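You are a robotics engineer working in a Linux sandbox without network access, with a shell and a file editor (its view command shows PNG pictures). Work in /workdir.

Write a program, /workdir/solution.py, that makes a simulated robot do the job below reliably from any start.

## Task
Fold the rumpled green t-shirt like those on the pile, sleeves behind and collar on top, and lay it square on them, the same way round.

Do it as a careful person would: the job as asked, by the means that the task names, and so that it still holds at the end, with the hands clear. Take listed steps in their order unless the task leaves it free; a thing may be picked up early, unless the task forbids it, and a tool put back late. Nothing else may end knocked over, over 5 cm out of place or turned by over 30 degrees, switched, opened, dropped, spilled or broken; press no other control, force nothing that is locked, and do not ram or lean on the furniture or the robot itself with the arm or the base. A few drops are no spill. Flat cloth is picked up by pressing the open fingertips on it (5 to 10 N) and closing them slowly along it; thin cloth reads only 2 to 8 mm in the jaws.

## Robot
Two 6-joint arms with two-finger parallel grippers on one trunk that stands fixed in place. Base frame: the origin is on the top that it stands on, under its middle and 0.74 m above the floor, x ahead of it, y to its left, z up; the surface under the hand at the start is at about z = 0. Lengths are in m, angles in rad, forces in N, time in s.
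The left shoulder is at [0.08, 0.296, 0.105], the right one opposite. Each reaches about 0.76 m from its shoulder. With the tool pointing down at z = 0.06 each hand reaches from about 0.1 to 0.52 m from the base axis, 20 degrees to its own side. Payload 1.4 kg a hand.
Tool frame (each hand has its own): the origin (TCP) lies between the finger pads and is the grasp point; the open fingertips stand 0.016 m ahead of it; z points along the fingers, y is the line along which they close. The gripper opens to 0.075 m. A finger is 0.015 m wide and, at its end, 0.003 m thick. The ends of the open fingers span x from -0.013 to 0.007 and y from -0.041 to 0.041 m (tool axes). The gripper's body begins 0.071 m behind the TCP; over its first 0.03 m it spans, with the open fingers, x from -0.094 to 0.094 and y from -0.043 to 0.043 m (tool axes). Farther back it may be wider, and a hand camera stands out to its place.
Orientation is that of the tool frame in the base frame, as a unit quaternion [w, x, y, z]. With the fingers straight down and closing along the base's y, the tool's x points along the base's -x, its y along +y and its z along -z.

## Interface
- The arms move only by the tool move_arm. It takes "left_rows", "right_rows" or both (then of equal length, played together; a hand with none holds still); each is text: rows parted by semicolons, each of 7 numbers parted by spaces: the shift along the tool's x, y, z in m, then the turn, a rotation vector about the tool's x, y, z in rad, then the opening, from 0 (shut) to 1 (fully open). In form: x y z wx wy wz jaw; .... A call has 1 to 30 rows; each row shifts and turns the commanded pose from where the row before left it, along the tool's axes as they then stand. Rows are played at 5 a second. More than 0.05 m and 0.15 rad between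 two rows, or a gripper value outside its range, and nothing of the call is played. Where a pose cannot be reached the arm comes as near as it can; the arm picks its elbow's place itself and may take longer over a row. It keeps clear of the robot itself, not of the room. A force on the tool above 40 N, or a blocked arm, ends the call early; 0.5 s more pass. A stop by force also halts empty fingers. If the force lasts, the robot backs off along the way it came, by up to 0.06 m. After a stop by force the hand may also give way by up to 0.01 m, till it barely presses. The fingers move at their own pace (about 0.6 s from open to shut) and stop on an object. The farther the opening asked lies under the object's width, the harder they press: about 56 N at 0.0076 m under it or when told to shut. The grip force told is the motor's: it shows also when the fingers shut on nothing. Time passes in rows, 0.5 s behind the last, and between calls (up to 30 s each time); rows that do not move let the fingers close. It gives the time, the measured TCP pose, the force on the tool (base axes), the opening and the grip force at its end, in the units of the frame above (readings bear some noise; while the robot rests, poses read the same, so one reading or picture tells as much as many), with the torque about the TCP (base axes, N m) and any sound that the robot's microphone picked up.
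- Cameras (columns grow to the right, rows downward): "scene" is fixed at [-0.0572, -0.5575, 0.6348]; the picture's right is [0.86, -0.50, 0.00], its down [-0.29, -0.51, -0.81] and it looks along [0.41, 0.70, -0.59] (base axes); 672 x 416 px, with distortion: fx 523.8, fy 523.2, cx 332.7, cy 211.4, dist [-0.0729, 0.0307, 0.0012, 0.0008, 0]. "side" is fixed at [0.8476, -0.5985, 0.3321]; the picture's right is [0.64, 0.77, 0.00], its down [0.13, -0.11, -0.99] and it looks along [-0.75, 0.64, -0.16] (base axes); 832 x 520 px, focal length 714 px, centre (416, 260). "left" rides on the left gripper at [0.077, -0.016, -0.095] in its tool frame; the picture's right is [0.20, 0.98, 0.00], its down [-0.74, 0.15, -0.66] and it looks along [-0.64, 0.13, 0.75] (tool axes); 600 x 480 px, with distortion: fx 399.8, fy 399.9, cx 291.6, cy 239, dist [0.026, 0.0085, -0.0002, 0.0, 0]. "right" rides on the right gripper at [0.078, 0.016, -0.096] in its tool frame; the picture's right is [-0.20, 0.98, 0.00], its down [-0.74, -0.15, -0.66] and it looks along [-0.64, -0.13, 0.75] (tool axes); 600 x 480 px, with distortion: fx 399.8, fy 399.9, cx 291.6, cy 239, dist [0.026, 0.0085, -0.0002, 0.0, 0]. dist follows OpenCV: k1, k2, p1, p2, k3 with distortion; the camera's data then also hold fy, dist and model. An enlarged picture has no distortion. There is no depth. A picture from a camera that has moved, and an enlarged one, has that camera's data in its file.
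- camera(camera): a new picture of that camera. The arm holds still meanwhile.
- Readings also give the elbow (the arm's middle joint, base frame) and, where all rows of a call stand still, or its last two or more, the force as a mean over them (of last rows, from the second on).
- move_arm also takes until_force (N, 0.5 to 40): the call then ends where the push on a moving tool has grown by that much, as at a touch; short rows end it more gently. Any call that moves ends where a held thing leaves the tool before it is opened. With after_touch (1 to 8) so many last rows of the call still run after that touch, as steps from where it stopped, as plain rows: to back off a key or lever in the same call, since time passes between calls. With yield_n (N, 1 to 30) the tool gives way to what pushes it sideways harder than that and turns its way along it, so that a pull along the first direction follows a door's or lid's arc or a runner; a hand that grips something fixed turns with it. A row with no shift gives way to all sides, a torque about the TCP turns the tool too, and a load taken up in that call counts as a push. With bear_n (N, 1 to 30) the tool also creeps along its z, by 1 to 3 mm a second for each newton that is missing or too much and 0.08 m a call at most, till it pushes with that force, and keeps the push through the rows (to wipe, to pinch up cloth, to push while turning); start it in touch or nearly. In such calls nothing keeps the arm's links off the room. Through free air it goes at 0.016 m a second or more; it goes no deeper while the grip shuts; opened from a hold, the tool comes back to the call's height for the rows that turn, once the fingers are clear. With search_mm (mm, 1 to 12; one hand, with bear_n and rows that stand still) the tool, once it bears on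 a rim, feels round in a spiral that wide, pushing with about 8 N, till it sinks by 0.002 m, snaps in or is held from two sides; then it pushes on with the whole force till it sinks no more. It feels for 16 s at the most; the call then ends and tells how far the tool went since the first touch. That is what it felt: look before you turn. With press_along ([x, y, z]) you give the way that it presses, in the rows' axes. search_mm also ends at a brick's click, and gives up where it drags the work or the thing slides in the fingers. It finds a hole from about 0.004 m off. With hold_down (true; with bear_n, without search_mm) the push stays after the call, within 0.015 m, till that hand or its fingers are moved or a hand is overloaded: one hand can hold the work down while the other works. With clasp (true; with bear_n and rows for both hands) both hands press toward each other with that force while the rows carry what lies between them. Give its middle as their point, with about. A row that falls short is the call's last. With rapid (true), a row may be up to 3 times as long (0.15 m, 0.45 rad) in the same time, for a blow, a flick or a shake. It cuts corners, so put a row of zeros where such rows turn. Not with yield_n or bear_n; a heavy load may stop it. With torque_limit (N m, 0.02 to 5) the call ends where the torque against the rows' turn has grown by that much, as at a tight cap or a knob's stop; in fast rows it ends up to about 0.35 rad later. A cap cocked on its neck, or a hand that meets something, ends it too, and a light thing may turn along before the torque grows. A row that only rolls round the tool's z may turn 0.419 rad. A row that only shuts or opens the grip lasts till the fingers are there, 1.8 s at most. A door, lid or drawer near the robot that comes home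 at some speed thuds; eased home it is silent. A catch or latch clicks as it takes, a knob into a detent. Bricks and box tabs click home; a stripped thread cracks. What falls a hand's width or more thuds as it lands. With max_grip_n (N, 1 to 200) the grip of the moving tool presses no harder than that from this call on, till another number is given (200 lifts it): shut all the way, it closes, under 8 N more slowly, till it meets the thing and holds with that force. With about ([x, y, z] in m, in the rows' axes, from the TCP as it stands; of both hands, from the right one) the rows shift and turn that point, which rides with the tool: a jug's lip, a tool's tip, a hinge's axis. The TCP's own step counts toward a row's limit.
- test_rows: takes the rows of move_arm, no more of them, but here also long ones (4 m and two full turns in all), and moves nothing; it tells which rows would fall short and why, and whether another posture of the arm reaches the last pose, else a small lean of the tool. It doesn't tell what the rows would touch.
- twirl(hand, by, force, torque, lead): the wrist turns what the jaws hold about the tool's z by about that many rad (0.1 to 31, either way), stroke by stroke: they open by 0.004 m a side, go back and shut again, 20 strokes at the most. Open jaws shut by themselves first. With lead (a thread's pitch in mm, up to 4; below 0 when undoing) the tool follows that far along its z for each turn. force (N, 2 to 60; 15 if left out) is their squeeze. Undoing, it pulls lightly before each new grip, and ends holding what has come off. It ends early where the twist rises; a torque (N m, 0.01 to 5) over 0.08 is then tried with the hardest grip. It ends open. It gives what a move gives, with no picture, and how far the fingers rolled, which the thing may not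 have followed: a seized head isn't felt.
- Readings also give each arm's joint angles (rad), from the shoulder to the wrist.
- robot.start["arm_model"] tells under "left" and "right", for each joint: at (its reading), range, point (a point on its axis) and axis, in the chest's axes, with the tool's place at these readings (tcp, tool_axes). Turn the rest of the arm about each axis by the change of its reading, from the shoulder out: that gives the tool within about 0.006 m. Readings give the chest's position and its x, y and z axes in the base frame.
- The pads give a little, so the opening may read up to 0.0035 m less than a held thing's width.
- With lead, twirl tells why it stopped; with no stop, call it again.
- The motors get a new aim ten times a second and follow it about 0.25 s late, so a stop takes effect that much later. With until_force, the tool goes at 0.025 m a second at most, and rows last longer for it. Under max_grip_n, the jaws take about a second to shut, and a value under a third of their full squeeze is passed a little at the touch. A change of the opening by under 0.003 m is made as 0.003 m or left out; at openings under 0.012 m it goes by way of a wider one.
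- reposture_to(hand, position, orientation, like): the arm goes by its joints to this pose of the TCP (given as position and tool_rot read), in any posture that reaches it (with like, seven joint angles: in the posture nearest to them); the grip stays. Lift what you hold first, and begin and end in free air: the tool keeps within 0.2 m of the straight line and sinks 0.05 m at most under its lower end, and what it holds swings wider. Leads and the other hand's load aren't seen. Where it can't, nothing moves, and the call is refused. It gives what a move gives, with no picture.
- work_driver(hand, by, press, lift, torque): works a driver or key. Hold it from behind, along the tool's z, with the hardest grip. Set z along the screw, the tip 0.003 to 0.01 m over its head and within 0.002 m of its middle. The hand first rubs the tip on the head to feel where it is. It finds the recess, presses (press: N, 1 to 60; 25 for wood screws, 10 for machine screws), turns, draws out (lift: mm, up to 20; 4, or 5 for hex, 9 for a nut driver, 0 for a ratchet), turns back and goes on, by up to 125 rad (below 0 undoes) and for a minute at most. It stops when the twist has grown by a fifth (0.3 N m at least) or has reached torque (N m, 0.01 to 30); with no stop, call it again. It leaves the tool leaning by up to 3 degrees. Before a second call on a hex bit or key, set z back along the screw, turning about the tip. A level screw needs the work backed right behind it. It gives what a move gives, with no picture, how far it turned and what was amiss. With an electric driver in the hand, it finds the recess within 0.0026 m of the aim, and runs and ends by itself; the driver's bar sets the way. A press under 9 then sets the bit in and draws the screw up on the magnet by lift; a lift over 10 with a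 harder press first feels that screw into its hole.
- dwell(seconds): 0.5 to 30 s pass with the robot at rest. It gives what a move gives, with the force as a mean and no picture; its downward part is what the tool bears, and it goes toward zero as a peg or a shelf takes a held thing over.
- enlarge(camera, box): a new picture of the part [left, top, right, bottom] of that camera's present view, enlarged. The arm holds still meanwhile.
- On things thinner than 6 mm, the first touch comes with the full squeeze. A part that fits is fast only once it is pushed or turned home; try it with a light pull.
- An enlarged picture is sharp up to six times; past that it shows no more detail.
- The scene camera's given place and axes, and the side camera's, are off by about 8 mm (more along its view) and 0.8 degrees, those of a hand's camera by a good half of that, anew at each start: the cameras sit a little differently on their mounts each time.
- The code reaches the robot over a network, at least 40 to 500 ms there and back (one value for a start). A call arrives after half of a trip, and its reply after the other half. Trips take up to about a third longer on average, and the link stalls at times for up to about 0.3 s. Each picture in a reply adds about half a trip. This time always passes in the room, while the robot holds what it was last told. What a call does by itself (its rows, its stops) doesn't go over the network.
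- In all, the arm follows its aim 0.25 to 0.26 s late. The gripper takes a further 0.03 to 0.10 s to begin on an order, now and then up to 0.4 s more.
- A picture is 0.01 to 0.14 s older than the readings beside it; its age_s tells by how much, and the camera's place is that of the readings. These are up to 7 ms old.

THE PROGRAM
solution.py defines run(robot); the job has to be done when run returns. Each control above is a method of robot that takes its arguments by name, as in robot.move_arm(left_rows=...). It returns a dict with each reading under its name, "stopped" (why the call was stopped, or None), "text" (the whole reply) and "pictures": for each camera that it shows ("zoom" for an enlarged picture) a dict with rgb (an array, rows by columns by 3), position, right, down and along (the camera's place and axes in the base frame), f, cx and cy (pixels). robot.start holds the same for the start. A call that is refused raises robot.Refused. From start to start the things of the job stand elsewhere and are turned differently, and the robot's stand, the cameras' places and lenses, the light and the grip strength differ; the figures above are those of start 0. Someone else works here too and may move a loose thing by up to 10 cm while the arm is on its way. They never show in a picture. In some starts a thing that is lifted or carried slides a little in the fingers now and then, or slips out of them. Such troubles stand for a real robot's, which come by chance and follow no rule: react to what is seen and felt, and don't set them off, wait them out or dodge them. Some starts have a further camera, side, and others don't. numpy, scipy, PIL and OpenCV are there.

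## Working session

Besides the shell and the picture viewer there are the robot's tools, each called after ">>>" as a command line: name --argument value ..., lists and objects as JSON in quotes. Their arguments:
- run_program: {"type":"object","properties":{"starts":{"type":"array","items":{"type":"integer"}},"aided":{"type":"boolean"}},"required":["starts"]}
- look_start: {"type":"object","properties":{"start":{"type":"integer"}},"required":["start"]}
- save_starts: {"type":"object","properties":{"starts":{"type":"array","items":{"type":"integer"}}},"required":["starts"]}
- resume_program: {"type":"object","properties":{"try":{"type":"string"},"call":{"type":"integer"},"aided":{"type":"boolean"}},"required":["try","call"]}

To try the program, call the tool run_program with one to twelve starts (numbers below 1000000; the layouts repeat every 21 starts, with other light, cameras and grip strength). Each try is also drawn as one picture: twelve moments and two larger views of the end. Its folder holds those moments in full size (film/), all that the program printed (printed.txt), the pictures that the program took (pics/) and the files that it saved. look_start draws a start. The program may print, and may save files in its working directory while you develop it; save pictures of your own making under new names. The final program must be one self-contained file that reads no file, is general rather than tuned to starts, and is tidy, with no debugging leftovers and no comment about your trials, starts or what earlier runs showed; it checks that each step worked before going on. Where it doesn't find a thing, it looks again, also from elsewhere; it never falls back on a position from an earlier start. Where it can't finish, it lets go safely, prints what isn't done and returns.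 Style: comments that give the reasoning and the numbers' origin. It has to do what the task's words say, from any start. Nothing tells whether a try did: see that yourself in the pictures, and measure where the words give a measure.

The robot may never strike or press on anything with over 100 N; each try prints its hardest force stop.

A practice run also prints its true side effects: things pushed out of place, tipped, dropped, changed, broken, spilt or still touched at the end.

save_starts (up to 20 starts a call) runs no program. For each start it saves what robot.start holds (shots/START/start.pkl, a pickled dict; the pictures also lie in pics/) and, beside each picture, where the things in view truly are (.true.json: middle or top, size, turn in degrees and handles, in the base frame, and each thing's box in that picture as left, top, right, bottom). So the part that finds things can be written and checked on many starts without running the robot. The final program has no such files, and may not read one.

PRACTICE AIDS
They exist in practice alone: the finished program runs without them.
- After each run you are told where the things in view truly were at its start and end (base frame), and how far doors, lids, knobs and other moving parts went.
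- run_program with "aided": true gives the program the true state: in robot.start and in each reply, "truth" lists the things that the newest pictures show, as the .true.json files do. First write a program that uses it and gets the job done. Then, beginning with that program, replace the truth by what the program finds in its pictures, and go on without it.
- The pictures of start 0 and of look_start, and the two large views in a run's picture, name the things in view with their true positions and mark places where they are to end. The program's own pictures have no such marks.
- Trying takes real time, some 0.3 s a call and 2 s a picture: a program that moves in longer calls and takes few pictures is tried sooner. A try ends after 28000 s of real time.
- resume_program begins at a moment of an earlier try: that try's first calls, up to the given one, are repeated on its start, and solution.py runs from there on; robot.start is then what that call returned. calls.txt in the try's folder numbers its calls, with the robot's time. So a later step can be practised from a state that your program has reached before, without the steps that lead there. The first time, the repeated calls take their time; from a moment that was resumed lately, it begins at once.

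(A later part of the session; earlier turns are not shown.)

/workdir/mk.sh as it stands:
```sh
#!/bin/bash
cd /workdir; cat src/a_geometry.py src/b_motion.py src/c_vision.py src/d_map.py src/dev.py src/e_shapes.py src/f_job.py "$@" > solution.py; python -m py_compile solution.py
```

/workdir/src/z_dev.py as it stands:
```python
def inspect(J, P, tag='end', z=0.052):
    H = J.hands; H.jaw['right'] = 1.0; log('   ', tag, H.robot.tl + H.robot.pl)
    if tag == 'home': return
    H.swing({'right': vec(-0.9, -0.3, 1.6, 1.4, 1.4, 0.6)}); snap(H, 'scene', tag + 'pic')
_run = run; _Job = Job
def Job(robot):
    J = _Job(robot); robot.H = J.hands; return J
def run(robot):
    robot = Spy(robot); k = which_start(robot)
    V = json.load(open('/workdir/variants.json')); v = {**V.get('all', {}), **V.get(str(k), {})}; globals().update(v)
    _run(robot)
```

```bash
cd /workdir && sed -n 420,530p src/f_job.py; cat src/e_shapes.py
```

```text
        hands.move(clear, raised(clear, 0.11))

    # ------------------------------------------------------------ the whole job

    def let_go(self):
        """Lower what the hands may hold, open them and draw them back."""
        hands = self.hands
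        poses = {h: hands.pose(h) for h in HANDS}
        holding = [h for h in HANDS if hands.jaw[h] == 0 and hands.gap(h) > LEAST_HELD]
        if holding:
            hands.move({h: (np.minimum(tip, vec(1, 1, 0.1)), axes)
                        for h, (tip, axes) in poses.items() if h in holding})
        hands.set_jaws(HANDS, FULL_GAP)
        hands.stand(HANDS)
        low = [h for h in HANDS if hands.pose(h)[0][2] < 0.15]
        if low:
            hands.rise(low, 0.1)
        hands.swing({h: PARK for h in HANDS})

    def attempt(self, step, *arguments):
        """Whether the step went through; if not, the hands are free again."""
        try:
            step(*arguments)
            return True
        except Trouble as trouble:
            print("A step has to be done again:", trouble)
            self.let_go()
            return False

    def repeat(self, step, scene, fault):
        """Do a step until a fresh look finds little fault; later goes may be less perfect."""
        for allowed in (1, 1.3, 2, 3):
            self.attempt(step, scene)
            scene = self.look()
            draw(self.hands, scene, step.__name__) #DEV
            if fault(scene) < allowed:
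                return scene
        raise Trouble("it will not lie smooth")

    def fetch_pile(self, guesses, fold):
        """Bring the pile within the left hand's reach, for the lay takes both hands."""
        self.find_pile(guesses, fold)
        self.home = self.home or self.pile
        for _ in range(4):
            if self.pile.near(BENCH, 0.02, 8):
                return
            self.attempt(self.slide, BENCH)
            self.find_pile([self.pile.origin], fold)
            say('fetched', (self.pile.origin[:2] * 1e3).round(), round(self.pile.yaw), self.hands.robot.pl) #DEV
        if not self.pile.near(BENCH, 0.03, 12):
            raise Trouble("the pile did not slide to where both hands reach it")

    def fold(self):
        """Spread the shirt, halve it, and fold its sides under while laying it on the pile."""
        scene = self.survey()
        guesses = [scene.middle(piece) for piece in scene.pieces()[1:]]
        say(self.hands.robot.pl) #DEV
        scene = self.repeat(self.spread, scene, flat_fault)
        scene = self.repeat(self.halve, scene, half_fault)
        for _ in range(3):
            self.fetch_pile(guesses, Lay(scene).frame)
            save_state(self, pile=self.pile, home=self.home) #DEV
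            if self.attempt(self.fold_sides, scene):
                break
            scene, guesses = self.look(), [self.pile.origin]
            if half_fault(scene) > 2:
                scene = self.repeat(self.halve, scene, half_fault)
        else:
            raise Trouble("it could not be laid on the pile")
        self.pat()
        pile = self.pile
        s, t, _ = pile.local(self.find_stack(pile)).T
        say('over', *[round(x * 1e3) for x in (s.min(), s.max(), t.min(), t.max())]) #DEV
        inspect(self, pile, 'pat') #DEV
        save_state(self, pile=self.pile, home=self.home) #DEV

    def return_pile(self):
        """Push the pile back to where it stood, with a look after each push."""
        if self.home is None:
            return
        for _ in range(7):
            # Well within the 0.05 m and 30 degrees that count as out of place.
            if self.pile.near(self.home, 0.018, 10):
                break
            push = next_push(self.arms["right"], self.pile, self.home)
            if push is None:
                break
            self.find_stack(push.pile() if self.attempt(self.push, push) else self.pile)
        say('home', (self.home.origin[:2] * 1e3).round(), round(self.home.yaw)); inspect(self, self.pile, 'home') #DEV
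        if not self.pile.near(self.home, 0.04, 24):
            raise Trouble("no push brings it nearer")


def run(robot):
    job = Job(robot)
    for step, undone in ((job.fold, "the shirt is not folded neatly on the pile"),
                         (job.let_go, "the hands are not clear"),
                         (job.return_pile, "the pile is not back in its place"),
                         (job.let_go, "the hands are not clear")):
        try:
            step()
        except Exception as trouble:   # whatever went wrong, the rest still has to be tidied up
            print(f"Not done: {undone}: {trouble}")
            import traceback; log(traceback.format_exc()) #DEV


# ---------------------------------------------------------------- the shirt and its pile

# The things' own measures. On the shirt, s runs toward the collar and t to the left of that.
HALF_WIDTH = 0.16                                          # of the shirt's body
LENGTH, PEAK_T = 0.432, 0.052                              # s and t of the collar's two peaks
NECKLINE = 0.014                                           # the neck's edge is this much lower
PILE_LENGTH, PILE_WIDTH, PILE_TOP = 0.229, 0.189, 0.042
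# The outline from a collar peak along the shoulder and round the sleeve to the armpit.
SHOULDER = [(0, 0), (-0.009, 0.007), (-0.040, 0.0975), (-0.097, 0.203), (-0.186, 0.154),
            (-0.175, 0.118)]

# Where the shirt is hung by its shoulders. What hangs outside a grip curls and may be laid as a
# pleat, so the right hand takes the sleeve's seam; the left one has no room to go as far out.
GRIP_S, GRIP_T = 0.368, {"left": 0.132, "right": -0.153}

# Where the work is laid: in the strip that both hands reach, lengthwise, the collar to the left.
FLAT = Frame((0.275, -0.175), 78)     # the spread shirt's hem
HALVED = Frame((0.337, -0.035), 75)   # the halved shirt's fold
BENCH = Frame((0.385, -0.228), 79)    # the pile's middle while the shirt is laid on it


def reach(outline, t, spread=0.004):
    """How far ahead an outline of points (s, t) reaches on the line t."""
    return outline[np.abs(outline[:, 1] - t) < spread, 0].max(initial=0)


class Lay:
    """How the shirt lies once it has been laid lengthwise, flat or halved.

    Its frame is at the middle of the straight end, the hem or the fold, and faces the collar.
    """

    def __init__(self, scene):
        outline = scene.outline(scene.pieces()[0])
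        self.halved = np.ptp(FLAT.local(outline)[:, 0]) < 0.33
        sides = 0.03 if self.halved else 0.16   # how far the sides run before a sleeve hides them
        corners = [(sides, HALF_WIDTH), (0, HALF_WIDTH), (0, -HALF_WIDTH), (sides, -HALF_WIDTH)]
        frame, self.miss = match(outline, corners, lambda found: found.near(FLAT, 0.3, 25))
        if self.miss > 0.014:
            raise Trouble("the shirt does not lie as it was laid")
        if self.halved:   # the fold's corners are rounded: its middle part tells the direction
            s, t, _ = frame.local(outline).T
            end = (s < 0.03) & (np.abs(t) < HALF_WIDTH - 0.03)
            slope, ahead = np.polyfit(t[end], s[end], 1)
            frame = Frame(frame(ahead), frame.yaw - np.degrees(slope))
        self.frame, self.outline = frame, frame.local(outline)
        self.length = np.mean([reach(self.outline, t, 0.025) for t in (PEAK_T, -PEAK_T)])
        log('lay', frame.origin.round(3), round(frame.yaw, 1), round(self.miss, 4), round(self.length, 3), [reach(self.outline, t).round(3) for t in (.099, .052, 0, -.052, -.099)]) #DEV


def flat_fault(scene):
    """Under 1 if the shirt lies flat; a pleat shows as a narrow or crooked body."""
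    try:
        lay = Lay(scene)
    except Trouble:
        return np.inf
    say('flat', round(lay.miss, 4), round(lay.length, 3)) #DEV
    return np.inf if lay.halved else lay.miss / 0.004


def half_fault(scene):
    """Under 1 if the shirt lies halved, with a straight fold and about the pile's length."""
    try:
        lay = Lay(scene)
    except Trouble:
        return np.inf
    say('half', round(lay.miss, 4), round(lay.length, 3)) #DEV
    return max(lay.miss / 0.008, abs(lay.length - 0.226) / 0.02)


def find_shoulders(scene):
    """Where to take the shirt: the points GRIP_S, GRIP_T on its two shoulders."""
    outline = scene.outline(scene.pieces()[0])
    points, misses = {}, []
    for h in HANDS:
        peak, miss = match(outline, [(s, SIDE[h] * t) for s, t in SHOULDER[::SIDE[h]]])
        points[h] = peak(GRIP_S - LENGTH, GRIP_T[h] - SIDE[h] * PEAK_T)
        misses.append(miss)
    span = np.linalg.norm(points["left"] - points["right"])
    log("shoulders", misses, span, heading(points["left"] - points["right"]) - 90) #DEV
    if max(misses) < 0.004 and 0.16 < span < 0.31:
        return points
    # Once the shirt has been laid its sleeves are drawn in, but the print shows its middle line.
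    printed = print_of(scene, scene.pieces()[0])
    log('print', len(printed)) #DEV
    if len(printed) * CELL ** 2 < 0.001:
        raise Trouble("the shirt's shoulders cannot be made out")
    chest = Frame(printed.mean(0), FLAT.yaw)
    return {h: chest(reach(chest.local(outline), GRIP_T[h]) - 0.02, GRIP_T[h]) for h in HANDS}


def find_rectangle(outline, near_yaw=None):
    """The frame and size of a roughly rectangular outline, by the middle parts of its sides."""
    centre, size, angle = cv2.minAreaRect(outline[:, :2].astype(np.float32))
    frame = Frame(centre, angle + 90 * (size[1] > size[0]) if near_yaw is None else near_yaw)
    for _ in range(4):
        distances, slopes = [], []
        for side in range(4):
            out, across, _ = Frame(frame.origin, frame.yaw + 90 * side).local(outline).T
            middle = (out > 0) & (np.abs(across) < 0.6 * np.abs(across).max())
            slope, distance = np.polyfit(across[middle], out[middle], 1)
            distances.append(distance)
            slopes.append(slope)
        ahead, left, behind, right = distances
        frame = Frame(frame((ahead - behind) / 2, (left - right) / 2),
                      wrap(frame.yaw - np.degrees(np.arctan(np.mean(slopes)))))
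    return frame, ahead + behind, left + right


def print_of(scene, piece):
    """The points of the white print on a piece of cloth: nearly twice as red as the green."""
    inner = ndimage.binary_erosion(piece, iterations=4)
    red = scene.rgb[..., 0].astype(float)
    return scene.points[inner & (red > 1.8 * np.median(red[inner]))]
```

```bash
cd /workdir && cat src/c_vision.py src/d_map.py; cat res.py stacks.py; cat variants.json; ./mk.sh src/z_dev.py
```

```text
# ---------------------------------------------------------------- seeing

CLOTH_Z = 0.003   # the outline of two flat layers of cloth lies about this high


def tint_of(rgb):
    """Green less red as a share of all light: shadows and exposure do not change it."""
    smooth = cv2.GaussianBlur(rgb.astype(np.float32), (0, 0), 0.8)
    return (smooth[..., 1] - smooth[..., 0]) / (smooth.sum(2) + 20)


def own_hand(pictures):
    """The pixels that are dark and not green in most of a hand's pictures: its open gripper."""
    votes = 0
    for picture in pictures:
        level = cv2.GaussianBlur(picture["rgb"].max(2), (0, 0), 1)
        votes += (level < 0.62 * np.percentile(level, 80)) & (tint_of(picture["rgb"]) < 0.03)
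    parts = ndimage.label(ndimage.binary_opening(votes > 0.7 * len(pictures)))[0]
    return ndimage.binary_fill_holes(np.isin(parts, parts[-1][parts[-1] > 0]))


class View:
    """A hand camera's picture, sorted into green cloth, bare table and the rest."""

    def __init__(self, arm, readings, picture):
        self.arm, self.readings, self.rgb = arm, readings, picture["rgb"]
        self.lens = np.array([[picture["f"], 0, picture["cx"]],
                              [0, picture.get("fy", picture["f"]), picture["cy"]], [0, 0, 1]])
        self.dist = np.array(picture.get("dist", np.zeros(5)), float)
        self.play = np.zeros(6)   # this posture's own turn and shift, from the joints' slack
        p, rot = arm.pose(readings)
        axes = np.array([picture["right"], picture["down"], picture["along"]]).T
        self.axes_on_tool = rot.T @ Rotation.from_matrix(axes).as_matrix()
        self.place_on_tool = rot.T @ (np.array(picture["position"]) - p)

        tint = tint_of(self.rgb)
        clearance = ndimage.distance_transform_edt(~arm.in_picture)
        self.clear = clearance > 4
        self.cloth = ndimage.binary_opening((tint > 0.03) & self.clear, iterations=2)
        self.cloth = ndimage.binary_fill_holes(self.cloth)   # the print belongs to the cloth
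        self.table = ndimage.binary_opening((tint < -0.035) & self.clear) & ~self.cloth

        edge = self.cloth & ~ndimage.binary_erosion(self.cloth, border_value=1)
        edge &= (ndimage.distance_transform_edt(~self.table) < 4.5) & (clearance > 8)
        rows, cols = (a[::4] for a in np.nonzero(edge))
        blur = cv2.GaussianBlur(self.cloth.astype(np.float32), (0, 0), 3)
        inward = np.stack([g[rows, cols] for g in np.gradient(blur)[::-1]], 1)
        inward /= np.linalg.norm(inward, axis=1, keepdims=True) + 1e-9
        pixels = np.c_[cols, rows].astype(float)
        self.edge_rays = self.rays(pixels)
        self.tangent_rays = self.rays(pixels + inward[:, ::-1] * [1, -1])

    def fingertip_miss(self, mount):
        """How many pixels the two fingertips are seen from where this mount would show them."""
        tips = vec([0.007, -0.039, TIP], [0.007, 0.039, TIP]) - self.place_on_tool
        rows, cols = np.nonzero(self.arm.in_picture)
        seen = []
        for u, v in self._pixels(tips @ self.axes_on_tool):
            near = np.hypot(cols - u, rows - v) < 60
            top = near & (rows < rows[near].min() + 4)
            seen.append([cols[top].mean(), rows[top].min()])
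        shown = self._pixels((tips - mount[3:]) @ turn(mount[:3]) @ self.axes_on_tool)
        return (shown - seen).ravel()

    def _pixels(self, seen):
        depth = np.maximum(seen[..., 2], 1e-3)
        x, y = seen[..., 0] / depth, seen[..., 1] / depth
        k1, k2, p1, p2, k3 = self.dist
        r2 = np.minimum(x * x + y * y, 2.0)
        scale = 1 + r2 * (k1 + r2 * (k2 + r2 * k3))
        x, y = (x * scale + 2 * p1 * x * y + p2 * (r2 + 2 * x * x),
                y * scale + p1 * (r2 + 2 * y * y) + 2 * p2 * x * y)
        return np.stack([x, y], -1) * np.diag(self.lens)[:2] + self.lens[:2, 2]

    def rays(self, pixels):
        if len(pixels) == 0:
            return np.zeros((0, 3))
        flat = cv2.undistortPoints(pixels[:, None], self.lens, self.dist)[:, 0]
        return np.c_[flat, np.ones(len(flat))]

    def camera(self):
        """The camera's true place and axes, as well as they are known."""
        p, rot = self.arm.pose(self.readings + self.arm.offset)
        p, rot = p + self.play[3:], turn(self.play[:3]) @ rot
        return (p + rot @ (self.place_on_tool + self.arm.mount[3:]),
                rot @ turn(self.arm.mount[:3]) @ self.axes_on_tool)

    def project(self, points):
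        place, axes = self.camera()
        return self._pixels((points - place) @ axes)

    def outline(self, z=CLOTH_Z):
        """The cloth's edge cast on the level z: points and their unit normals."""
        place, axes = self.camera()
        cast = []
        for rays in (self.edge_rays, self.tangent_rays):
            way = rays @ axes.T
            cast.append(place + way * (z - place[2]) / np.minimum(way[:, 2:], -1e-3))
        normals = np.cross(cast[1] - cast[0], UP)
        return cast[0], normals / (np.linalg.norm(normals, axis=1, keepdims=True) + 1e-12)


def pair_up(points, normals, others, other_normals, reach):
    """Indices of outline points that lie within reach of each other and face the same way."""
    if len(points) == 0 or len(others) == 0:
        return np.zeros(0, int), np.zeros(0, int)
    tree = cKDTree(np.c_[others, reach * other_normals])
    distance, nearest = tree.query(np.c_[points, reach * normals])
    near = np.flatnonzero(distance < reach)
    return near, nearest[near]


def calibrate(views):
    """Find the joints' offsets and the cameras' mounts that make all views' outlines agree.

    Returns for each view the share of its outline that other views confirm within 4 mm.
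    """
    arms = list(dict.fromkeys(view.arm for view in views))
    first_play = 12 * len(arms)
    # What to expect: joints 2 degrees off, mounts 0.5 degrees and 3 mm, as the robot's
    # description has it; a posture's own slack is a fraction of that.
    spread = np.r_[np.tile([0.04] * 6 + [0.008] * 3 + [0.004] * 3, len(arms)),
                   np.tile([0.008] * 3 + [0.002] * 3, len(views))]
    x = np.zeros(len(spread))
    for reach in np.r_[np.geomspace(0.08, 0.004, 14), 0.004, 0.004]:
        for i, arm in enumerate(arms):
            arm.offset, arm.mount = x[12 * i:12 * i + 6], x[12 * i + 6:12 * i + 12]
        outlines, slopes = [], []
        prior = np.diag(spread ** -2)
        for k, view in enumerate(views):
            own = slice(first_play + 6 * k, first_play + 6 * k + 6)
            view.play = x[own]
            tcp, rot, joints, hinges = view.arm.chain(view.readings + view.arm.offset)
            place = view.camera()[0]
            # How the camera turns and shifts with each unknown.
            motion = np.zeros((6, len(x)))
            i = 12 * arms.index(view.arm)
            motion[:, i:i + 6] = np.r_[hinges.T, np.cross(hinges, place - joints).T]
            motion[:3, i + 6:i + 9] = motion[3:, i + 9:i + 12] = rot
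            motion[:, own] = np.eye(6)
            motion[3:, own][:, :3] = np.cross(np.eye(3), place - tcp).T
            # The fingertips themselves are only some millimetres off.
            tip = np.zeros((3, len(x)))
            tip[:, i:i + 6] = np.cross(hinges, tcp - joints).T
            prior += tip.T @ tip / (0.008 ** 2 * len(views))
            points, normals = view.outline()
            ray = points - place
            # A ray's foot slides along the ray to stay on the table.
            felt = normals - UP * ((normals * ray).sum(1) / ray[:, 2])[:, None]
            outlines.append((points, normals))
            slopes.append(np.c_[np.cross(ray, felt), felt] @ motion)
        normal, gradient = prior, prior @ x
        for i, arm in enumerate(arms):
            view = next(view for view in views if view.arm is arm)
            miss = view.fingertip_miss(arm.mount)
            slope = np.zeros((4, len(x)))
            for k, nudge in enumerate(1e-4 * np.eye(6)):
                slope[:, 12 * i + 6 + k] = (view.fingertip_miss(arm.mount + nudge) - miss) / 1e-4
            normal += slope.T @ slope / 2 ** 2   # a tip is found to 2 pixels
            gradient += slope.T @ miss / 2 ** 2
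        confirmed = [np.zeros(len(points), bool) for points, _ in outlines]
        for a, b in zip(*np.triu_indices(len(views), 1)):
            i, j = pair_up(*outlines[a], *outlines[b], reach)
            miss = ((outlines[a][0][i] - outlines[b][0][j]) * outlines[b][1][j]).sum(1)
            # Neighbouring points err alike, so each counts for little.
            weight = 0.3 / len(views) / ((reach / 4) ** 2 + miss ** 2)
            slope = slopes[a][i] - slopes[b][j]
            normal += slope.T @ (slope * weight[:, None])
            gradient += slope.T @ (miss * weight)
            confirmed[a][i] = confirmed[b][j] = True
        x = x - np.linalg.solve(normal, gradient)
    return np.array([c.mean() if len(c) else 0.0 for c in confirmed])


CELL = 0.002                  # the map's grain
MAP_X, MAP_Y = (-0.06, 0.80), (-0.72, 0.52)   # all that the arms reach


class Map:
    """Views merged on the level z, as seen from straight above."""

    def __init__(self, views, z=CLOTH_Z):
        x, y = np.meshgrid(np.arange(*MAP_X, CELL), np.arange(*MAP_Y, CELL), indexing="ij")
        self.points = np.stack([x, y, np.full_like(x, z)], -1)
        cloth, table = np.zeros((2, *x.shape), bool)
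        colour, weights = np.zeros((*x.shape, 3)), np.zeros(x.shape)
        for view in views:
            pixels = view.project(self.points).astype(np.float32)
            layers = np.dstack([view.cloth, view.table, view.clear]).astype(np.float32)
            layers = cv2.remap(layers, pixels, None, cv2.INTER_LINEAR) > 0.5
            cloth |= layers[..., 0]
            table |= layers[..., 1]
            # The steepest view of a spot shows it best.
            ray = self.points - view.camera()[0]
            weight = layers[..., 2] * (ray[..., 2] ** 2 / (ray ** 2).sum(-1)) ** 8
            colour += cv2.remap(view.rgb, pixels, None, cv2.INTER_LINEAR) * weight[..., None]
            weights += weight
        self.rgb = (colour / (weights[..., None] + 1e-30)).astype(np.uint8)
        self.table = table
        # What stands up hides the table behind it from one view, but not from another.
        self.cloth = ndimage.binary_fill_holes(ndimage.binary_opening(cloth & ~table, iterations=2))

    def pieces(self):
        """The masks of the pieces of cloth over 100 cm2, the largest first."""
        labels = ndimage.label(self.cloth)[0]
        masks = [labels == k for k in 1 + np.argsort(-np.bincount(labels.ravel())[1:])[:4]]
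        masks = [mask for mask in masks if mask.sum() * CELL ** 2 > 0.01]
        if not masks:
            raise Trouble("no cloth is in sight")
        return masks

    def middle(self, mask):
        return self.points[mask].mean(0)

    def outline(self, mask):
        """The points of the mask's outline, anticlockwise, one every CELL."""
        found = cv2.findContours(mask.astype(np.uint8), cv2.RETR_EXTERNAL, cv2.CHAIN_APPROX_NONE)
        cols, rows = max(found[0], key=len)[:, 0].T
        line = ndimage.gaussian_filter1d(self.points[rows, cols, :2], 1.5, axis=0, mode="wrap")
        line = line @ [1, 1j]
        if (np.conj(line) * np.roll(line, -1)).imag.sum() < 0:
            line = line[::-1]
        line = evenly(np.r_[line, line[0]])
        return np.c_[line.real, line.imag, np.zeros(len(line))]

    def differs(self, newer, point):
        """Whether a newer map shows the cloth's edge elsewhere within 0.09 m of the point."""
        # Folds that stand up seem to shift between views, and most of all over the table.
        gone = newer.table & ndimage.binary_erosion(self.cloth, iterations=8)
        come = newer.cloth & ndimage.binary_erosion(self.table, iterations=18)
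        near = np.linalg.norm(self.points - point, axis=-1) < 0.09
        log("differs", (gone & near).sum(), (come & near).sum(), ((newer.table | newer.cloth) & near).sum()) #DEV
        return ((gone | come) & near).sum() * CELL ** 2 > 0.0008


def evenly(line):
    """A line of complex numbers, sampled once every CELL."""
    length = np.r_[0, np.cumsum(np.abs(np.diff(line)))]
    return np.interp(np.arange(0, length[-1], CELL), length, line)


class Frame:
    """A place and a heading on the table; frame(s, t) lies s ahead of it and t to its left."""

    def __init__(self, origin, yaw):
        self.origin, self.yaw = vec(origin[0], origin[1], 0), yaw

    def __call__(self, s, t=0.0, z=0.0):
        return self.origin + s * along(self.yaw) + t * along(self.yaw + 90) + z * UP

    def local(self, points):
        return (points - self.origin) @ turn(np.radians(self.yaw) * UP)

    def near(self, other, metres, degrees):
        return (np.linalg.norm(self.origin - other.origin) < metres
                and abs(wrap(self.yaw - other.yaw)) < degrees)


def match(outline, corners, accept=lambda frame: True):
    """Where a stretch of the outline runs most like the line through corners [(s, t), ...].

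    Returns the frame of those corners and the mean miss.
    """
    shape = evenly(np.array(corners) @ [1, 1j])
    line = outline @ [1, 1j, 0]
    stretches = line[(np.arange(len(line))[:, None] + np.arange(len(shape))) % len(line)]
    centred = stretches - stretches.mean(1, keepdims=True)
    spin = np.exp(1j * np.angle(centred @ np.conj(shape - shape.mean())))
    miss = np.abs(centred - spin[:, None] * (shape - shape.mean())).mean(1)
    for k in np.argsort(miss):
        origin = stretches[k].mean() - spin[k] * shape.mean()
        frame = Frame((origin.real, origin.imag), np.degrees(np.angle(spin[k])))
        if accept(frame):
            return frame, miss[k]
    return None, np.inf

"""res.py RUN [tag]: truth of the shirt in the true pile frame (mm)"""
import sys,glob,re,ast,numpy as np,json
tag=sys.argv[2] if len(sys.argv)>2 else 'end'
for r in sorted([r for x in sys.argv[1].split(',') for r in glob.glob(f'runs/{x}*')],key=lambda r:(r[5:8],int(re.findall(r'start(\d+)',r)[0]))):
    P=open(r+'/printed.txt').read(); L=open(r+'/log.txt').read()
    m=re.findall(rf'    {tag} c (\[.*?\]\]) own (\[.*?\]\]) neck (\[.*?\]) open (\S+) top (\S+)(?: mid (\[.*?\]) pile (\[.*?\]))?',L)
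    if not m: continue
    m=m[-1]
    if m[6]: x,y,yaw=ast.literal_eval(m[6])
    else: (x,y,_),yaw=ast.literal_eval(re.findall(r'pile \[.*?\] \S+ (\[.*\])',P)[-1])[0]; x*=1e3;y*=1e3
    f=lambda p:(complex(p[0]-x,p[1]-y)*np.exp(-1j*np.radians(yaw+90)))
    S=lambda p:f'({f(p).real:4.0f},{f(p).imag:4.0f},{p[2]-42:3d})'
    C=sorted(ast.literal_eval(m[0]),key=lambda p:np.angle(f(p))); O=ast.literal_eval(m[1])
    print(f'{r[5:]:12}','C',*[S(p) for p in C],'hem',*[S(p) for p in O[:2]],'cuff',*[S(p) for p in O[2:]],'neck',S(ast.literal_eval(m[2])),'top',round(float(m[4])*1e3)-42,'mid',S(ast.literal_eval(m[5])) if m[5] else '',m[3])
"""stacks.py RUN [index] : top views of the stack"""
from lib import *
ims=[];lab=[]
for r in sorted([r for x in sys.argv[1].split(',') for r in glob.glob(f'runs/{x}*')],key=lambda r:(r[5:8],int(re.findall(r'start(\d+)',r)[0]))):
    f=sorted(glob.glob(f'{r}/m_*_stack.jpg'))
    if not f: continue
    im=cv2.imread(f[int(sys.argv[2]) if len(sys.argv)>2 else 0]); I=im.astype(int)
    y=(I[...,2]-I[...,0]>70)&(I[...,1]>180)&(I[...,1]>I[...,2]-15); rr,c=np.nonzero(y)
    ims.append(cv2.getRectSubPix(im,(300,300),((c.min()+c.max())/2,(rr.min()+rr.max())/2))); lab.append(r[5:])
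sheet(ims,'v/a.png',int(sys.argv[3]) if len(sys.argv)>3 else 5,330,lab)
{"all":{}}
```

>>> run_program --starts '[0,2,3,4,9,17,10,5,7,11,13,23]' --aided true

```text
start 0: the program ran to its end; ended at 383 s after 201 calls; force stops 0; side effects: none; picture: runs/040_start0/film.png
truly, at the start (base frame, m): green t-shirt middle [0.252, 0.024, 0.009], its own corners (two of the hem, then the upper outer ends) [[0.054, 0.009, 0.002], [0.245, -0.136, 0.002], [0.403, -0.12, 0.002], [0.18, 0.248, 0.003]], the middle of its top edge [0.404, 0.105, 0.002], 64% lying open; folded green t-shirt middle [0.506, -0.296, 0.031], turned -44.0 degrees; folded green t-shirt middle [0.519, -0.294, 0.01], turned -46.0 degrees
truly, at the end (base frame, m): green t-shirt middle [0.497, -0.31, 0.055], its own corners (two of the hem, then the upper outer ends) [[0.557, -0.211, 0.047], [0.545, -0.242, 0.043], [0.492, -0.291, 0.043], [0.536, -0.298, 0.051]], the middle of its top edge [0.583, -0.247, 0.048], 26% lying open; folded green t-shirt middle [0.506, -0.296, 0.031], turned -45.0 degrees; folded green t-shirt middle [0.502, -0.275, 0.01], turned -40.0 degrees
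 pile [506, -296, -44.0]
flat 0.0056 0.403
flat 0.0043 0.4
half 0.0044 0.216
fetched [ 393. -210.] 77  pile [399, -190, -10.0]
state 138
stack [ 387. -215.] 73 0.22 0.186  pile [399, -190, -10.0]
over -139 102 -92 100
state 169
plan 0.035 [(180, 38, 0), (-90, 141, -30)]
stack [ 374. -258.] 72 0.222 0.186  pile [389, -232, -11.0]
plan 0.029 [(-90, 139, -30)]
stack [ 491. -331.] 39 0.219 0.187  pile [506, -296, -45.0]
home [ 494. -325.] 43

start 2: the program ran to its end; ended at 408 s after 214 calls; force stops 0; side effects: none; picture: runs/040_start2/film.png
truly, at the start (base frame, m): green t-shirt middle [0.291, -0.058, 0.009], its own corners (two of the hem, then the upper outer ends) [[0.174, 0.104, 0.002], [0.151, -0.135, 0.002], [0.247, -0.262, 0.002], [0.444, 0.121, 0.003]], the middle of its top edge [0.44, -0.145, 0.002], 63% lying open; folded green t-shirt middle [0.248, -0.467, 0.031], turned -89.0 degrees; folded green t-shirt middle [0.259, -0.474, 0.01], turned -91.0 degrees
truly, at the end (base frame, m): green t-shirt middle [0.242, -0.464, 0.055], its own corners (two of the hem, then the upper outer ends) [[0.322, -0.432, 0.048], [0.323, -0.464, 0.052], [0.28, -0.431, 0.043], [0.275, -0.494, 0.055]], the middle of its top edge [0.358, -0.45, 0.043], 29% lying open; folded green t-shirt middle [0.252, -0.469, 0.031], turned -82.0 degrees; folded green t-shirt middle [0.256, -0.474, 0.01], turned -83.0 degrees
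 pile [248, -467, -89.0]
flat 0.0009 0.424
half 0.003 0.236
fetched [ 377. -227.] 62  pile [365, -223, -28.0]
fetched [ 384. -231.] 76  pile [373, -227, -14.0]
state 116
stack [ 378. -230.] 74 0.231 0.189  pile [373, -227, -14.0]
over -131 119 -95 103
state 151
plan 0.085 [(180, 335, -24), (0, 111, -24), (180, 61, -12)]
stack [ 219. -528.] 51 0.234 0.191  pile [226, -518, -37.0]
plan 0.051 [(180, 76, -17), (0, 110, -17), (90, 56, -17)]
stack [ 165. -590.] 44 0.235 0.193  pile [174, -579, -44.0]
plan 0.041 [(0, 115, -21), (90, 57, -21)]
stack [ 259. -528.] 25 0.232 0.192  pile [260, -523, -62.0]
plan 0.029 [(90, 54, -20)]
stack [ 252. -473.] 5 0.231 0.192  pile [252, -469, -82.0]
home [ 252. -476.] 1

start 3: the program ran to its end; ended at 444 s after 216 calls; force stops 0; side effects: none; picture: runs/040_start3/film.png
truly, at the start (base frame, m): green t-shirt middle [0.274, -0.023, 0.009], its own corners (two of the hem, then the upper outer ends) [[0.162, 0.141, 0.002], [0.131, -0.097, 0.002], [0.224, -0.226, 0.002], [0.432, 0.151, 0.003]], the middle of its top edge [0.42, -0.115, 0.002], 64% lying open; folded green t-shirt middle [0.298, -0.417, 0.031], turned -89.0 degrees; folded green t-shirt middle [0.309, -0.424, 0.01], turned -91.0 degrees
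truly, at the end (base frame, m): green t-shirt middle [0.287, -0.42, 0.055], its own corners (two of the hem, then the upper outer ends) [[0.384, -0.386, 0.043], [0.357, -0.408, 0.043], [0.322, -0.41, 0.043], [0.327, -0.46, 0.067]], the middle of its top edge [0.398, -0.41, 0.043], 27% lying open; folded green t-shirt middle [0.301, -0.421, 0.031], turned -88.0 degrees; folded green t-shirt middle [0.313, -0.418, 0.01], turned -88.0 degrees
 pile [298, -417, -89.0]
flat 0.002 0.433
half 0.0019 0.222
fetched [ 373. -227.] 54  pile [376, -225, -36.0]
fetched [ 391. -231.] 69  pile [395, -231, -21.0]
fetched [ 391. -232.] 76  pile [395, -231, -14.0]
state 136
stack [ 384. -238.] 76 0.223 0.183  pile [395, -231, -14.0]
over -134 103 -89 99
state 168
plan 0.053 [(180, 171, -37), (90, 35, -12), (-90, 77, -24)]
stack [ 302. -390.] 51 0.225 0.184  pile [317, -381, -39.0]
plan 0.044 [(90, 66, -24), (-90, 91, -24)]
stack [ 259. -332.] 31 0.226 0.185  pile [278, -330, -59.0]
plan 0.024 [(-90, 100, -29)]
stack [ 288. -425.] 2 0.225 0.183  pile [301, -421, -88.0]
home [ 293. -424.] 2

start 4: the program ran to its end; ended at 299 s after 162 calls; force stops 0; side effects: none; picture: runs/040_start4/film.png
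truly, at the start (base frame, m): green t-shirt middle [0.243, 0.03, 0.009], its own corners (two of the hem, then the upper outer ends) [[0.047, 0.069, 0.002], [0.193, -0.122, 0.002], [0.349, -0.15, 0.002], [0.233, 0.265, 0.003]], the middle of its top edge [0.41, 0.068, 0.002], 63% lying open; folded green t-shirt middle [0.541, -0.331, 0.031], turned -44.0 degrees; folded green t-shirt middle [0.554, -0.329, 0.01], turned -46.0 degrees
truly, at the end (base frame, m): green t-shirt middle [0.543, -0.319, 0.054], its own corners (two of the hem, then the upper outer ends) [[0.598, -0.25, 0.044], [0.622, -0.283, 0.045], [0.549, -0.267, 0.042], [0.565, -0.316, 0.052]], the middle of its top edge [0.622, -0.236, 0.043], 28% lying open; folded green t-shirt middle [0.542, -0.314, 0.031], turned -45.0 degrees; folded green t-shirt middle [0.538, -0.292, 0.01], turned -41.0 degrees
 pile [541, -331, -44.0]
flat 0.0028 0.404
half 0.0065 0.23
fetched [ 393. -212.] 80  pile [374, -207, -9.0]
state 99
stack [ 386. -208.] 79 0.226 0.195  pile [374, -207, -9.0]
over -122 117 -100 108
state 130
plan 0.038 [(-90, 90, -33), (-90, 130, 0)]
stack [ 466. -237.] 50 0.226 0.193  pile [447, -233, -37.0]
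plan 0.035 [(-90, 138, -4)]
stack [ 564. -325.] 43 0.226 0.194  pile [542, -314, -45.0]
home [ 558. -340.] 46

start 9: the program ran to its end; ended at 475 s after 238 calls; force stops 0; side effects: none; picture: runs/040_start9/film.png
truly, at the start (base frame, m): green t-shirt middle [0.221, -0.092, 0.009], its own corners (two of the hem, then the upper outer ends) [[0.087, 0.056, 0.002], [0.09, -0.184, 0.002], [0.199, -0.3, 0.002], [0.354, 0.102, 0.003]], the middle of its top edge [0.378, -0.162, 0.002], 64% lying open; folded green t-shirt middle [0.198, -0.517, 0.031], turned -89.0 degrees; folded green t-shirt middle [0.209, -0.524, 0.01], turned -91.0 degrees
truly, at the end (base frame, m): green t-shirt middle [0.186, -0.529, 0.055], its own corners (two of the hem, then the upper outer ends) [[0.283, -0.494, 0.046], [0.265, -0.53, 0.043], [0.175, -0.494, 0.043], [0.224, -0.529, 0.05]], the middle of its top edge [0.299, -0.524, 0.043], 27% lying open; folded green t-shirt middle [0.202, -0.528, 0.031], turned -79.0 degrees; folded green t-shirt middle [0.205, -0.524, 0.01], turned -80.0 degrees
 pile [198, -517, -89.0]
flat 0.0041 0.396
half 0.0038 0.214
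fetched [ 380. -226.] 66  pile [362, -228, -24.0]
fetched [ 386. -229.] 76  pile [369, -233, -14.0]
state 145
stack [ 376. -234.] 73 0.219 0.187  pile [369, -233, -14.0]
over -132 102 -90 106
state 177
plan 0.079 [(-90, 58, 0), (180, 94, 0), (180, 272, -59)]
stack [ 426. -257.] 66 0.22 0.182  pile [414, -256, -21.0]
plan 0.065 [(180, 116, 0), (180, 297, -64), (0, 68, 0)]
stack [ 377. -367.] 65 0.221 0.184  pile [367, -361, -22.0]
plan 0.046 [(180, 297, -63), (0, 75, 0)]
stack [ 140. -541.] 17 0.226 0.187  pile [137, -535, -70.0]
plan 0.03 [(0, 78, -10)]
stack [ 211. -530.] 8 0.221 0.186  pile [202, -528, -79.0]
home [ 215. -519.] 2

start 17: the program ran to its end; ended at 585 s after 295 calls; force stops 0; side effects: tee pile was pushed out of place; tee pile was pushed out of place; picture: runs/040_start17/film.png
truly, at the start (base frame, m): green t-shirt middle [0.279, -0.172, 0.009], its own corners (two of the hem, then the upper outer ends) [[0.107, -0.072, 0.002], [0.182, -0.3, 0.002], [0.322, -0.377, 0.002], [0.347, 0.054, 0.003]], the middle of its top edge [0.45, -0.191, 0.002], 64% lying open; folded green t-shirt middle [0.198, -0.517, 0.031], turned -89.0 degrees
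truly, at the end (base frame, m): green t-shirt middle [0.162, -0.565, 0.051], its own corners (two of the hem, then the upper outer ends) [[0.2, -0.484, 0.056], [0.226, -0.515, 0.054], [0.14, -0.541, 0.04], [0.199, -0.54, 0.056]], the middle of its top edge [0.241, -0.483, 0.061], 28% lying open; folded green t-shirt middle [0.263, -0.482, 0.01], turned -33.0 degrees; folded green t-shirt middle [0.184, -0.556, 0.031], turned -42.0 degrees
 pile [198, -517, -89.0]
flat 0.002 0.405
half 0.0038 0.224
fetched [ 374. -226.] 68  pile [367, -241, -24.0]
fetched [ 383. -228.] 70  pile [375, -244, -22.0]
fetched [ 388. -229.] 78  pile [381, -245, -14.0]
state 132
stack [ 380. -230.] 77 0.224 0.19  pile [381, -245, -14.0]
over -123 110 -92 105
state 164
plan 0.07 [(180, 380, -37), (0, 113, -25), (180, 68, -12)]
stack [ 224. -514.] 50 0.312 0.187  pile [185, -555, -42.0]
plan 0.051 [(180, 57, -8), (0, 121, -23), (180, 71, -15)]
A step has to be done again: the fingers did not come to rest where they should
stack [ 223. -514.] 50 0.312 0.187  pile [185, -555, -42.0]
plan 0.051 [(180, 59, -8), (0, 124, -23), (180, 71, -16)]
A step has to be done again: the fingers did not come to rest where they should
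stack [ 223. -514.] 50 0.313 0.187  pile [184, -555, -42.0]
plan 0.051 [(180, 58, -8), (0, 123, -23), (180, 71, -15)]
A step has to be done again: the fingers did not come to rest where they should
stack [ 223. -514.] 50 0.312 0.187  pile [184, -555, -42.0]
plan 0.051 [(180, 59, -8), (0, 124, -23), (180, 72, -16)]
A step has to be done again: the fingers did not come to rest where they should
stack [ 223. -514.] 50 0.313 0.187  pile [184, -555, -42.0]
plan 0.051 [(180, 57, -8), (0, 122, -23), (180, 71, -15)]
A step has to be done again: the fingers did not come to rest where they should
stack [ 223. -514.] 50 0.312 0.187  pile [184, -556, -42.0]
plan 0.051 [(180, 59, -8), (0, 124, -23), (180, 71, -16)]
A step has to be done again: the fingers did not come to rest where they should
stack [ 223. -514.] 50 0.313 0.187  pile [184, -556, -42.0]
home [ 218. -508.] 4
Not done: the pile is not back in its place: no push brings it nearer

start 10: the program ran to its end; ended at 424 s after 221 calls; force stops 0; side effects: tee pile was pushed out of place; picture: runs/040_start10/film.png
truly, at the start (base frame, m): green t-shirt middle [0.291, 0.029, 0.009], its own corners (two of the hem, then the upper outer ends) [[0.136, 0.155, 0.002], [0.176, -0.082, 0.002], [0.302, -0.179, 0.002], [0.392, 0.242, 0.003]], the middle of its top edge [0.457, -0.016, 0.002], 64% lying open; folded green t-shirt middle [0.298, -0.417, 0.031], turned -89.0 degrees; folded green t-shirt middle [0.309, -0.424, 0.01], turned -91.0 degrees
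truly, at the end (base frame, m): green t-shirt middle [0.243, -0.309, 0.055], its own corners (two of the hem, then the upper outer ends) [[0.309, -0.249, 0.043], [0.335, -0.277, 0.043], [0.264, -0.274, 0.042], [0.282, -0.324, 0.056]], the middle of its top edge [0.328, -0.233, 0.048], 28% lying open; folded green t-shirt middle [0.253, -0.313, 0.031], turned -54.0 degrees; folded green t-shirt middle [0.262, -0.314, 0.01], turned -56.0 degrees
 pile [298, -417, -89.0]
flat 0.0028 0.43
half 0.0033 0.225
fetched [ 372. -231.] 50  pile [360, -231, -39.0]
fetched [ 393. -234.] 65  pile [382, -234, -25.0]
fetched [ 385. -235.] 72  pile [374, -235, -19.0]
state 132
stack [ 378. -229.] 73 0.218 0.195  pile [374, -235, -19.0]
over -115 116 -93 108
state 160
plan 0.053 [(90, 35, -12), (180, 123, -24), (-90, 121, -36)]
stack [ 338. -212.] 65 0.22 0.196  pile [334, -221, -26.0]
plan 0.053 [(-90, 40, 0), (180, 147, -32), (-90, 86, -32)]
stack [ 370. -228.] 64 0.22 0.19  pile [362, -235, -27.0]
plan 0.042 [(180, 144, -31), (-90, 92, -31)]
stack [ 282. -336.] 43 0.222 0.193  pile [277, -341, -49.0]
plan 0.041 [(90, 35, -7), (-90, 122, -35)]
stack [ 256. -304.] 38 0.222 0.193  pile [253, -313, -54.0]
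home [ 306. -420.] 1
Not done: the pile is not back in its place: no push brings it nearer

start 5: the program ran to its end; ended at 287 s after 142 calls; force stops 0; side effects: none; picture: runs/040_start5/film.png
truly, at the start (base frame, m): green t-shirt middle [0.228, -0.015, 0.009], its own corners (two of the hem, then the upper outer ends) [[0.035, -0.062, 0.002], [0.247, -0.174, 0.002], [0.401, -0.133, 0.002], [0.121, 0.195, 0.003]], the middle of its top edge [0.365, 0.09, 0.002], 64% lying open; folded green t-shirt middle [0.506, -0.296, 0.031], turned -44.0 degrees; folded green t-shirt middle [0.519, -0.294, 0.01], turned -46.0 degrees
truly, at the end (base frame, m): green t-shirt middle [0.506, -0.288, 0.054], its own corners (two of the hem, then the upper outer ends) [[0.566, -0.213, 0.043], [0.573, -0.241, 0.043], [0.503, -0.233, 0.042], [0.539, -0.28, 0.05]], the middle of its top edge [0.583, -0.203, 0.043], 28% lying open; folded green t-shirt middle [0.507, -0.276, 0.031], turned -44.0 degrees; folded green t-shirt middle [0.506, -0.257, 0.01], turned -40.0 degrees
 pile [506, -296, -44.0]
flat 0.002 0.412
half 0.0063 0.227
fetched [ 389. -214.] 81  pile [374, -213, -8.0]
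state 95
stack [ 387. -217.] 81 0.226 0.191  pile [374, -213, -8.0]
over -128 111 -98 100
state 124
plan 0.033 [(-90, 159, -35)]
stack [ 525. -285.] 44 0.226 0.191  pile [507, -276, -44.0]
home [ 522. -297.] 46

start 7: the program ran to its end; ended at 298 s after 147 calls; force stops 0; side effects: none; picture: runs/040_start7/film.png
truly, at the start (base frame, m): green t-shirt middle [0.238, 0.024, 0.009], its own corners (two of the hem, then the upper outer ends) [[0.043, 0.065, 0.002], [0.187, -0.127, 0.002], [0.343, -0.156, 0.002], [0.231, 0.26, 0.003]], the middle of its top edge [0.407, 0.06, 0.002], 64% lying open; folded green t-shirt middle [0.506, -0.296, 0.031], turned -44.0 degrees; folded green t-shirt middle [0.519, -0.294, 0.01], turned -46.0 degrees
truly, at the end (base frame, m): green t-shirt middle [0.516, -0.296, 0.055], its own corners (two of the hem, then the upper outer ends) [[0.56, -0.225, 0.043], [0.572, -0.245, 0.043], [0.533, -0.251, 0.043], [0.568, -0.305, 0.059]], the middle of its top edge [0.591, -0.214, 0.043], 27% lying open; folded green t-shirt middle [0.514, -0.28, 0.031], turned -43.0 degrees; folded green t-shirt middle [0.51, -0.259, 0.01], turned -38.0 degrees
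 pile [506, -296, -44.0]
flat 0.001 0.426
half 0.0029 0.224
fetched [ 397. -220.] 84  pile [379, -220, -5.0]
state 101
stack [ 392. -225.] 82 0.223 0.188  pile [379, -220, -5.0]
over -131 107 -97 101
state 130
plan 0.021 [(-90, 150, -39)]
stack [ 526. -288.] 43 0.223 0.188  pile [514, -280, -43.0]
home [ 522. -293.] 42

start 11: the program ran to its end; ended at 381 s after 207 calls; force stops 0; side effects: none; picture: runs/040_start11/film.png
truly, at the start (base frame, m): green t-shirt middle [0.269, -0.09, 0.009], its own corners (two of the hem, then the upper outer ends) [[0.076, -0.136, 0.002], [0.287, -0.249, 0.002], [0.441, -0.209, 0.002], [0.163, 0.12, 0.003]], the middle of its top edge [0.407, 0.014, 0.002], 64% lying open; folded green t-shirt middle [0.541, -0.331, 0.031], turned -44.0 degrees; folded green t-shirt middle [0.554, -0.329, 0.01], turned -46.0 degrees
truly, at the end (base frame, m): green t-shirt middle [0.539, -0.333, 0.056], its own corners (two of the hem, then the upper outer ends) [[0.551, -0.271, 0.052], [0.605, -0.29, 0.043], [0.546, -0.325, 0.043], [0.564, -0.307, 0.048]], the middle of its top edge [0.625, -0.261, 0.044], 28% lying open; folded green t-shirt middle [0.542, -0.319, 0.031], turned -46.0 degrees; folded green t-shirt middle [0.54, -0.298, 0.01], turned -42.0 degrees
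 pile [541, -331, -44.0]
flat 0.0047 0.41
flat 0.0028 0.421
half 0.0058 0.229
fetched [ 392. -208.] 85  pile [383, -206, -4.0]
fetched [ 382. -223.] 80  pile [373, -221, -9.0]
state 147
stack [ 378. -228.] 79 0.221 0.2  pile [373, -221, -9.0]
over -129 105 -100 107
state 176
plan 0.036 [(-90, 80, -23), (-90, 127, -11)]
stack [ 453. -253.] 58 0.223 0.197  pile [444, -244, -29.0]
plan 0.025 [(-90, 129, -12)]
stack [ 552. -333.] 43 0.222 0.199  pile [542, -319, -46.0]
home [ 550. -338.] 45

start 13: the program ran to its end; ended at 327 s after 173 calls; force stops 0; side effects: none; picture: runs/040_start13/film.png
truly, at the start (base frame, m): green t-shirt middle [0.229, -0.064, 0.009], its own corners (two of the hem, then the upper outer ends) [[0.033, -0.099, 0.002], [0.238, -0.224, 0.002], [0.394, -0.193, 0.002], [0.135, 0.151, 0.003]], the middle of its top edge [0.372, 0.032, 0.002], 64% lying open; folded green t-shirt middle [0.506, -0.296, 0.031], turned -44.0 degrees; folded green t-shirt middle [0.519, -0.294, 0.01], turned -46.0 degrees
truly, at the end (base frame, m): green t-shirt middle [0.5, -0.297, 0.054], its own corners (two of the hem, then the upper outer ends) [[0.532, -0.216, 0.051], [0.577, -0.252, 0.043], [0.514, -0.26, 0.043], [0.541, -0.298, 0.051]], the middle of its top edge [0.572, -0.216, 0.047], 28% lying open; folded green t-shirt middle [0.504, -0.285, 0.031], turned -46.0 degrees; folded green t-shirt middle [0.505, -0.267, 0.01], turned -41.0 degrees
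 pile [506, -296, -44.0]
flat 0.0051 0.417
flat 0.0035 0.42
half 0.0028 0.218
fetched [ 393. -214.] 81  pile [379, -221, -9.0]
state 126
stack [ 389. -219.] 79 0.22 0.197  pile [379, -221, -9.0]
over -128 107 -104 105
state 155
plan 0.022 [(-90, 151, -32)]
stack [ 518. -287.] 43 0.219 0.196  pile [504, -285, -46.0]
home [ 521. -288.] 47

start 23: the program ran to its end; ended at 492 s after 271 calls; force stops 0; side effects: tee pile was pushed out of place; picture: runs/040_start23/film.png
truly, at the start (base frame, m): green t-shirt middle [0.291, -0.058, 0.009], its own corners (two of the hem, then the upper outer ends) [[0.174, 0.104, 0.002], [0.151, -0.135, 0.002], [0.247, -0.262, 0.002], [0.444, 0.121, 0.003]], the middle of its top edge [0.44, -0.145, 0.002], 63% lying open; folded green t-shirt middle [0.248, -0.467, 0.031], turned -89.0 degrees; folded green t-shirt middle [0.259, -0.474, 0.01], turned -91.0 degrees
truly, at the end (base frame, m): green t-shirt middle [0.312, -0.569, 0.054], its own corners (two of the hem, then the upper outer ends) [[0.379, -0.486, 0.043], [0.37, -0.54, 0.043], [0.331, -0.526, 0.043], [0.341, -0.589, 0.051]], the middle of its top edge [0.41, -0.511, 0.044], 28% lying open; folded green t-shirt middle [0.324, -0.565, 0.031], turned -66.0 degrees; folded green t-shirt middle [0.304, -0.566, 0.01], turned -61.0 degrees
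 pile [248, -467, -89.0]
flat 0.0033 0.427
half 0.0024 0.222
fetched [ 372. -227.] 56  pile [362, -226, -33.0]
fetched [ 386. -233.] 71  pile [377, -233, -19.0]
state 125
stack [ 380. -231.] 75 0.216 0.193  pile [377, -233, -19.0]
over -121 110 -100 104
state 157
plan 0.057 [(180, 168, -37), (-90, 112, -37), (180, 74, 0)]
stack [ 301. -373.] 57 0.218 0.195  pile [300, -371, -37.0]
plan 0.093 [(180, 96, 0), (180, 85, -18), (0, 74, -9)]
stack [ 255. -460.] 59 0.219 0.195  pile [257, -454, -35.0]
plan 0.067 [(180, 91, -10), (0, 132, -29), (180, 59, -10)]
stack [ 207. -551.] 57 0.221 0.196  pile [211, -542, -37.0]
plan 0.052 [(180, 76, -9), (0, 128, -28), (90, 67, -18)]
stack [ 163. -610.] 66 0.212 0.196  pile [168, -605, -31.0]
plan 0.05 [(-90, 46, -11), (0, 108, -22), (90, 87, -32)]
stack [ 201. -622.] 59 0.203 0.19  pile [202, -623, -39.0]
plan 0.05 [(-90, 35, 0), (0, 91, -19), (90, 106, -38)]
stack [ 229. -628.] 64 0.19 0.183  pile [226, -633, -34.0]
plan 0.051 [(0, 144, -31), (90, 57, -21), (180, 49, -10)]
stack [ 323. -571.] 29 0.221 0.196  pile [324, -565, -66.0]
home [ 253. -475.] 2
Not done: the pile is not back in its place: no push brings it nearer
```

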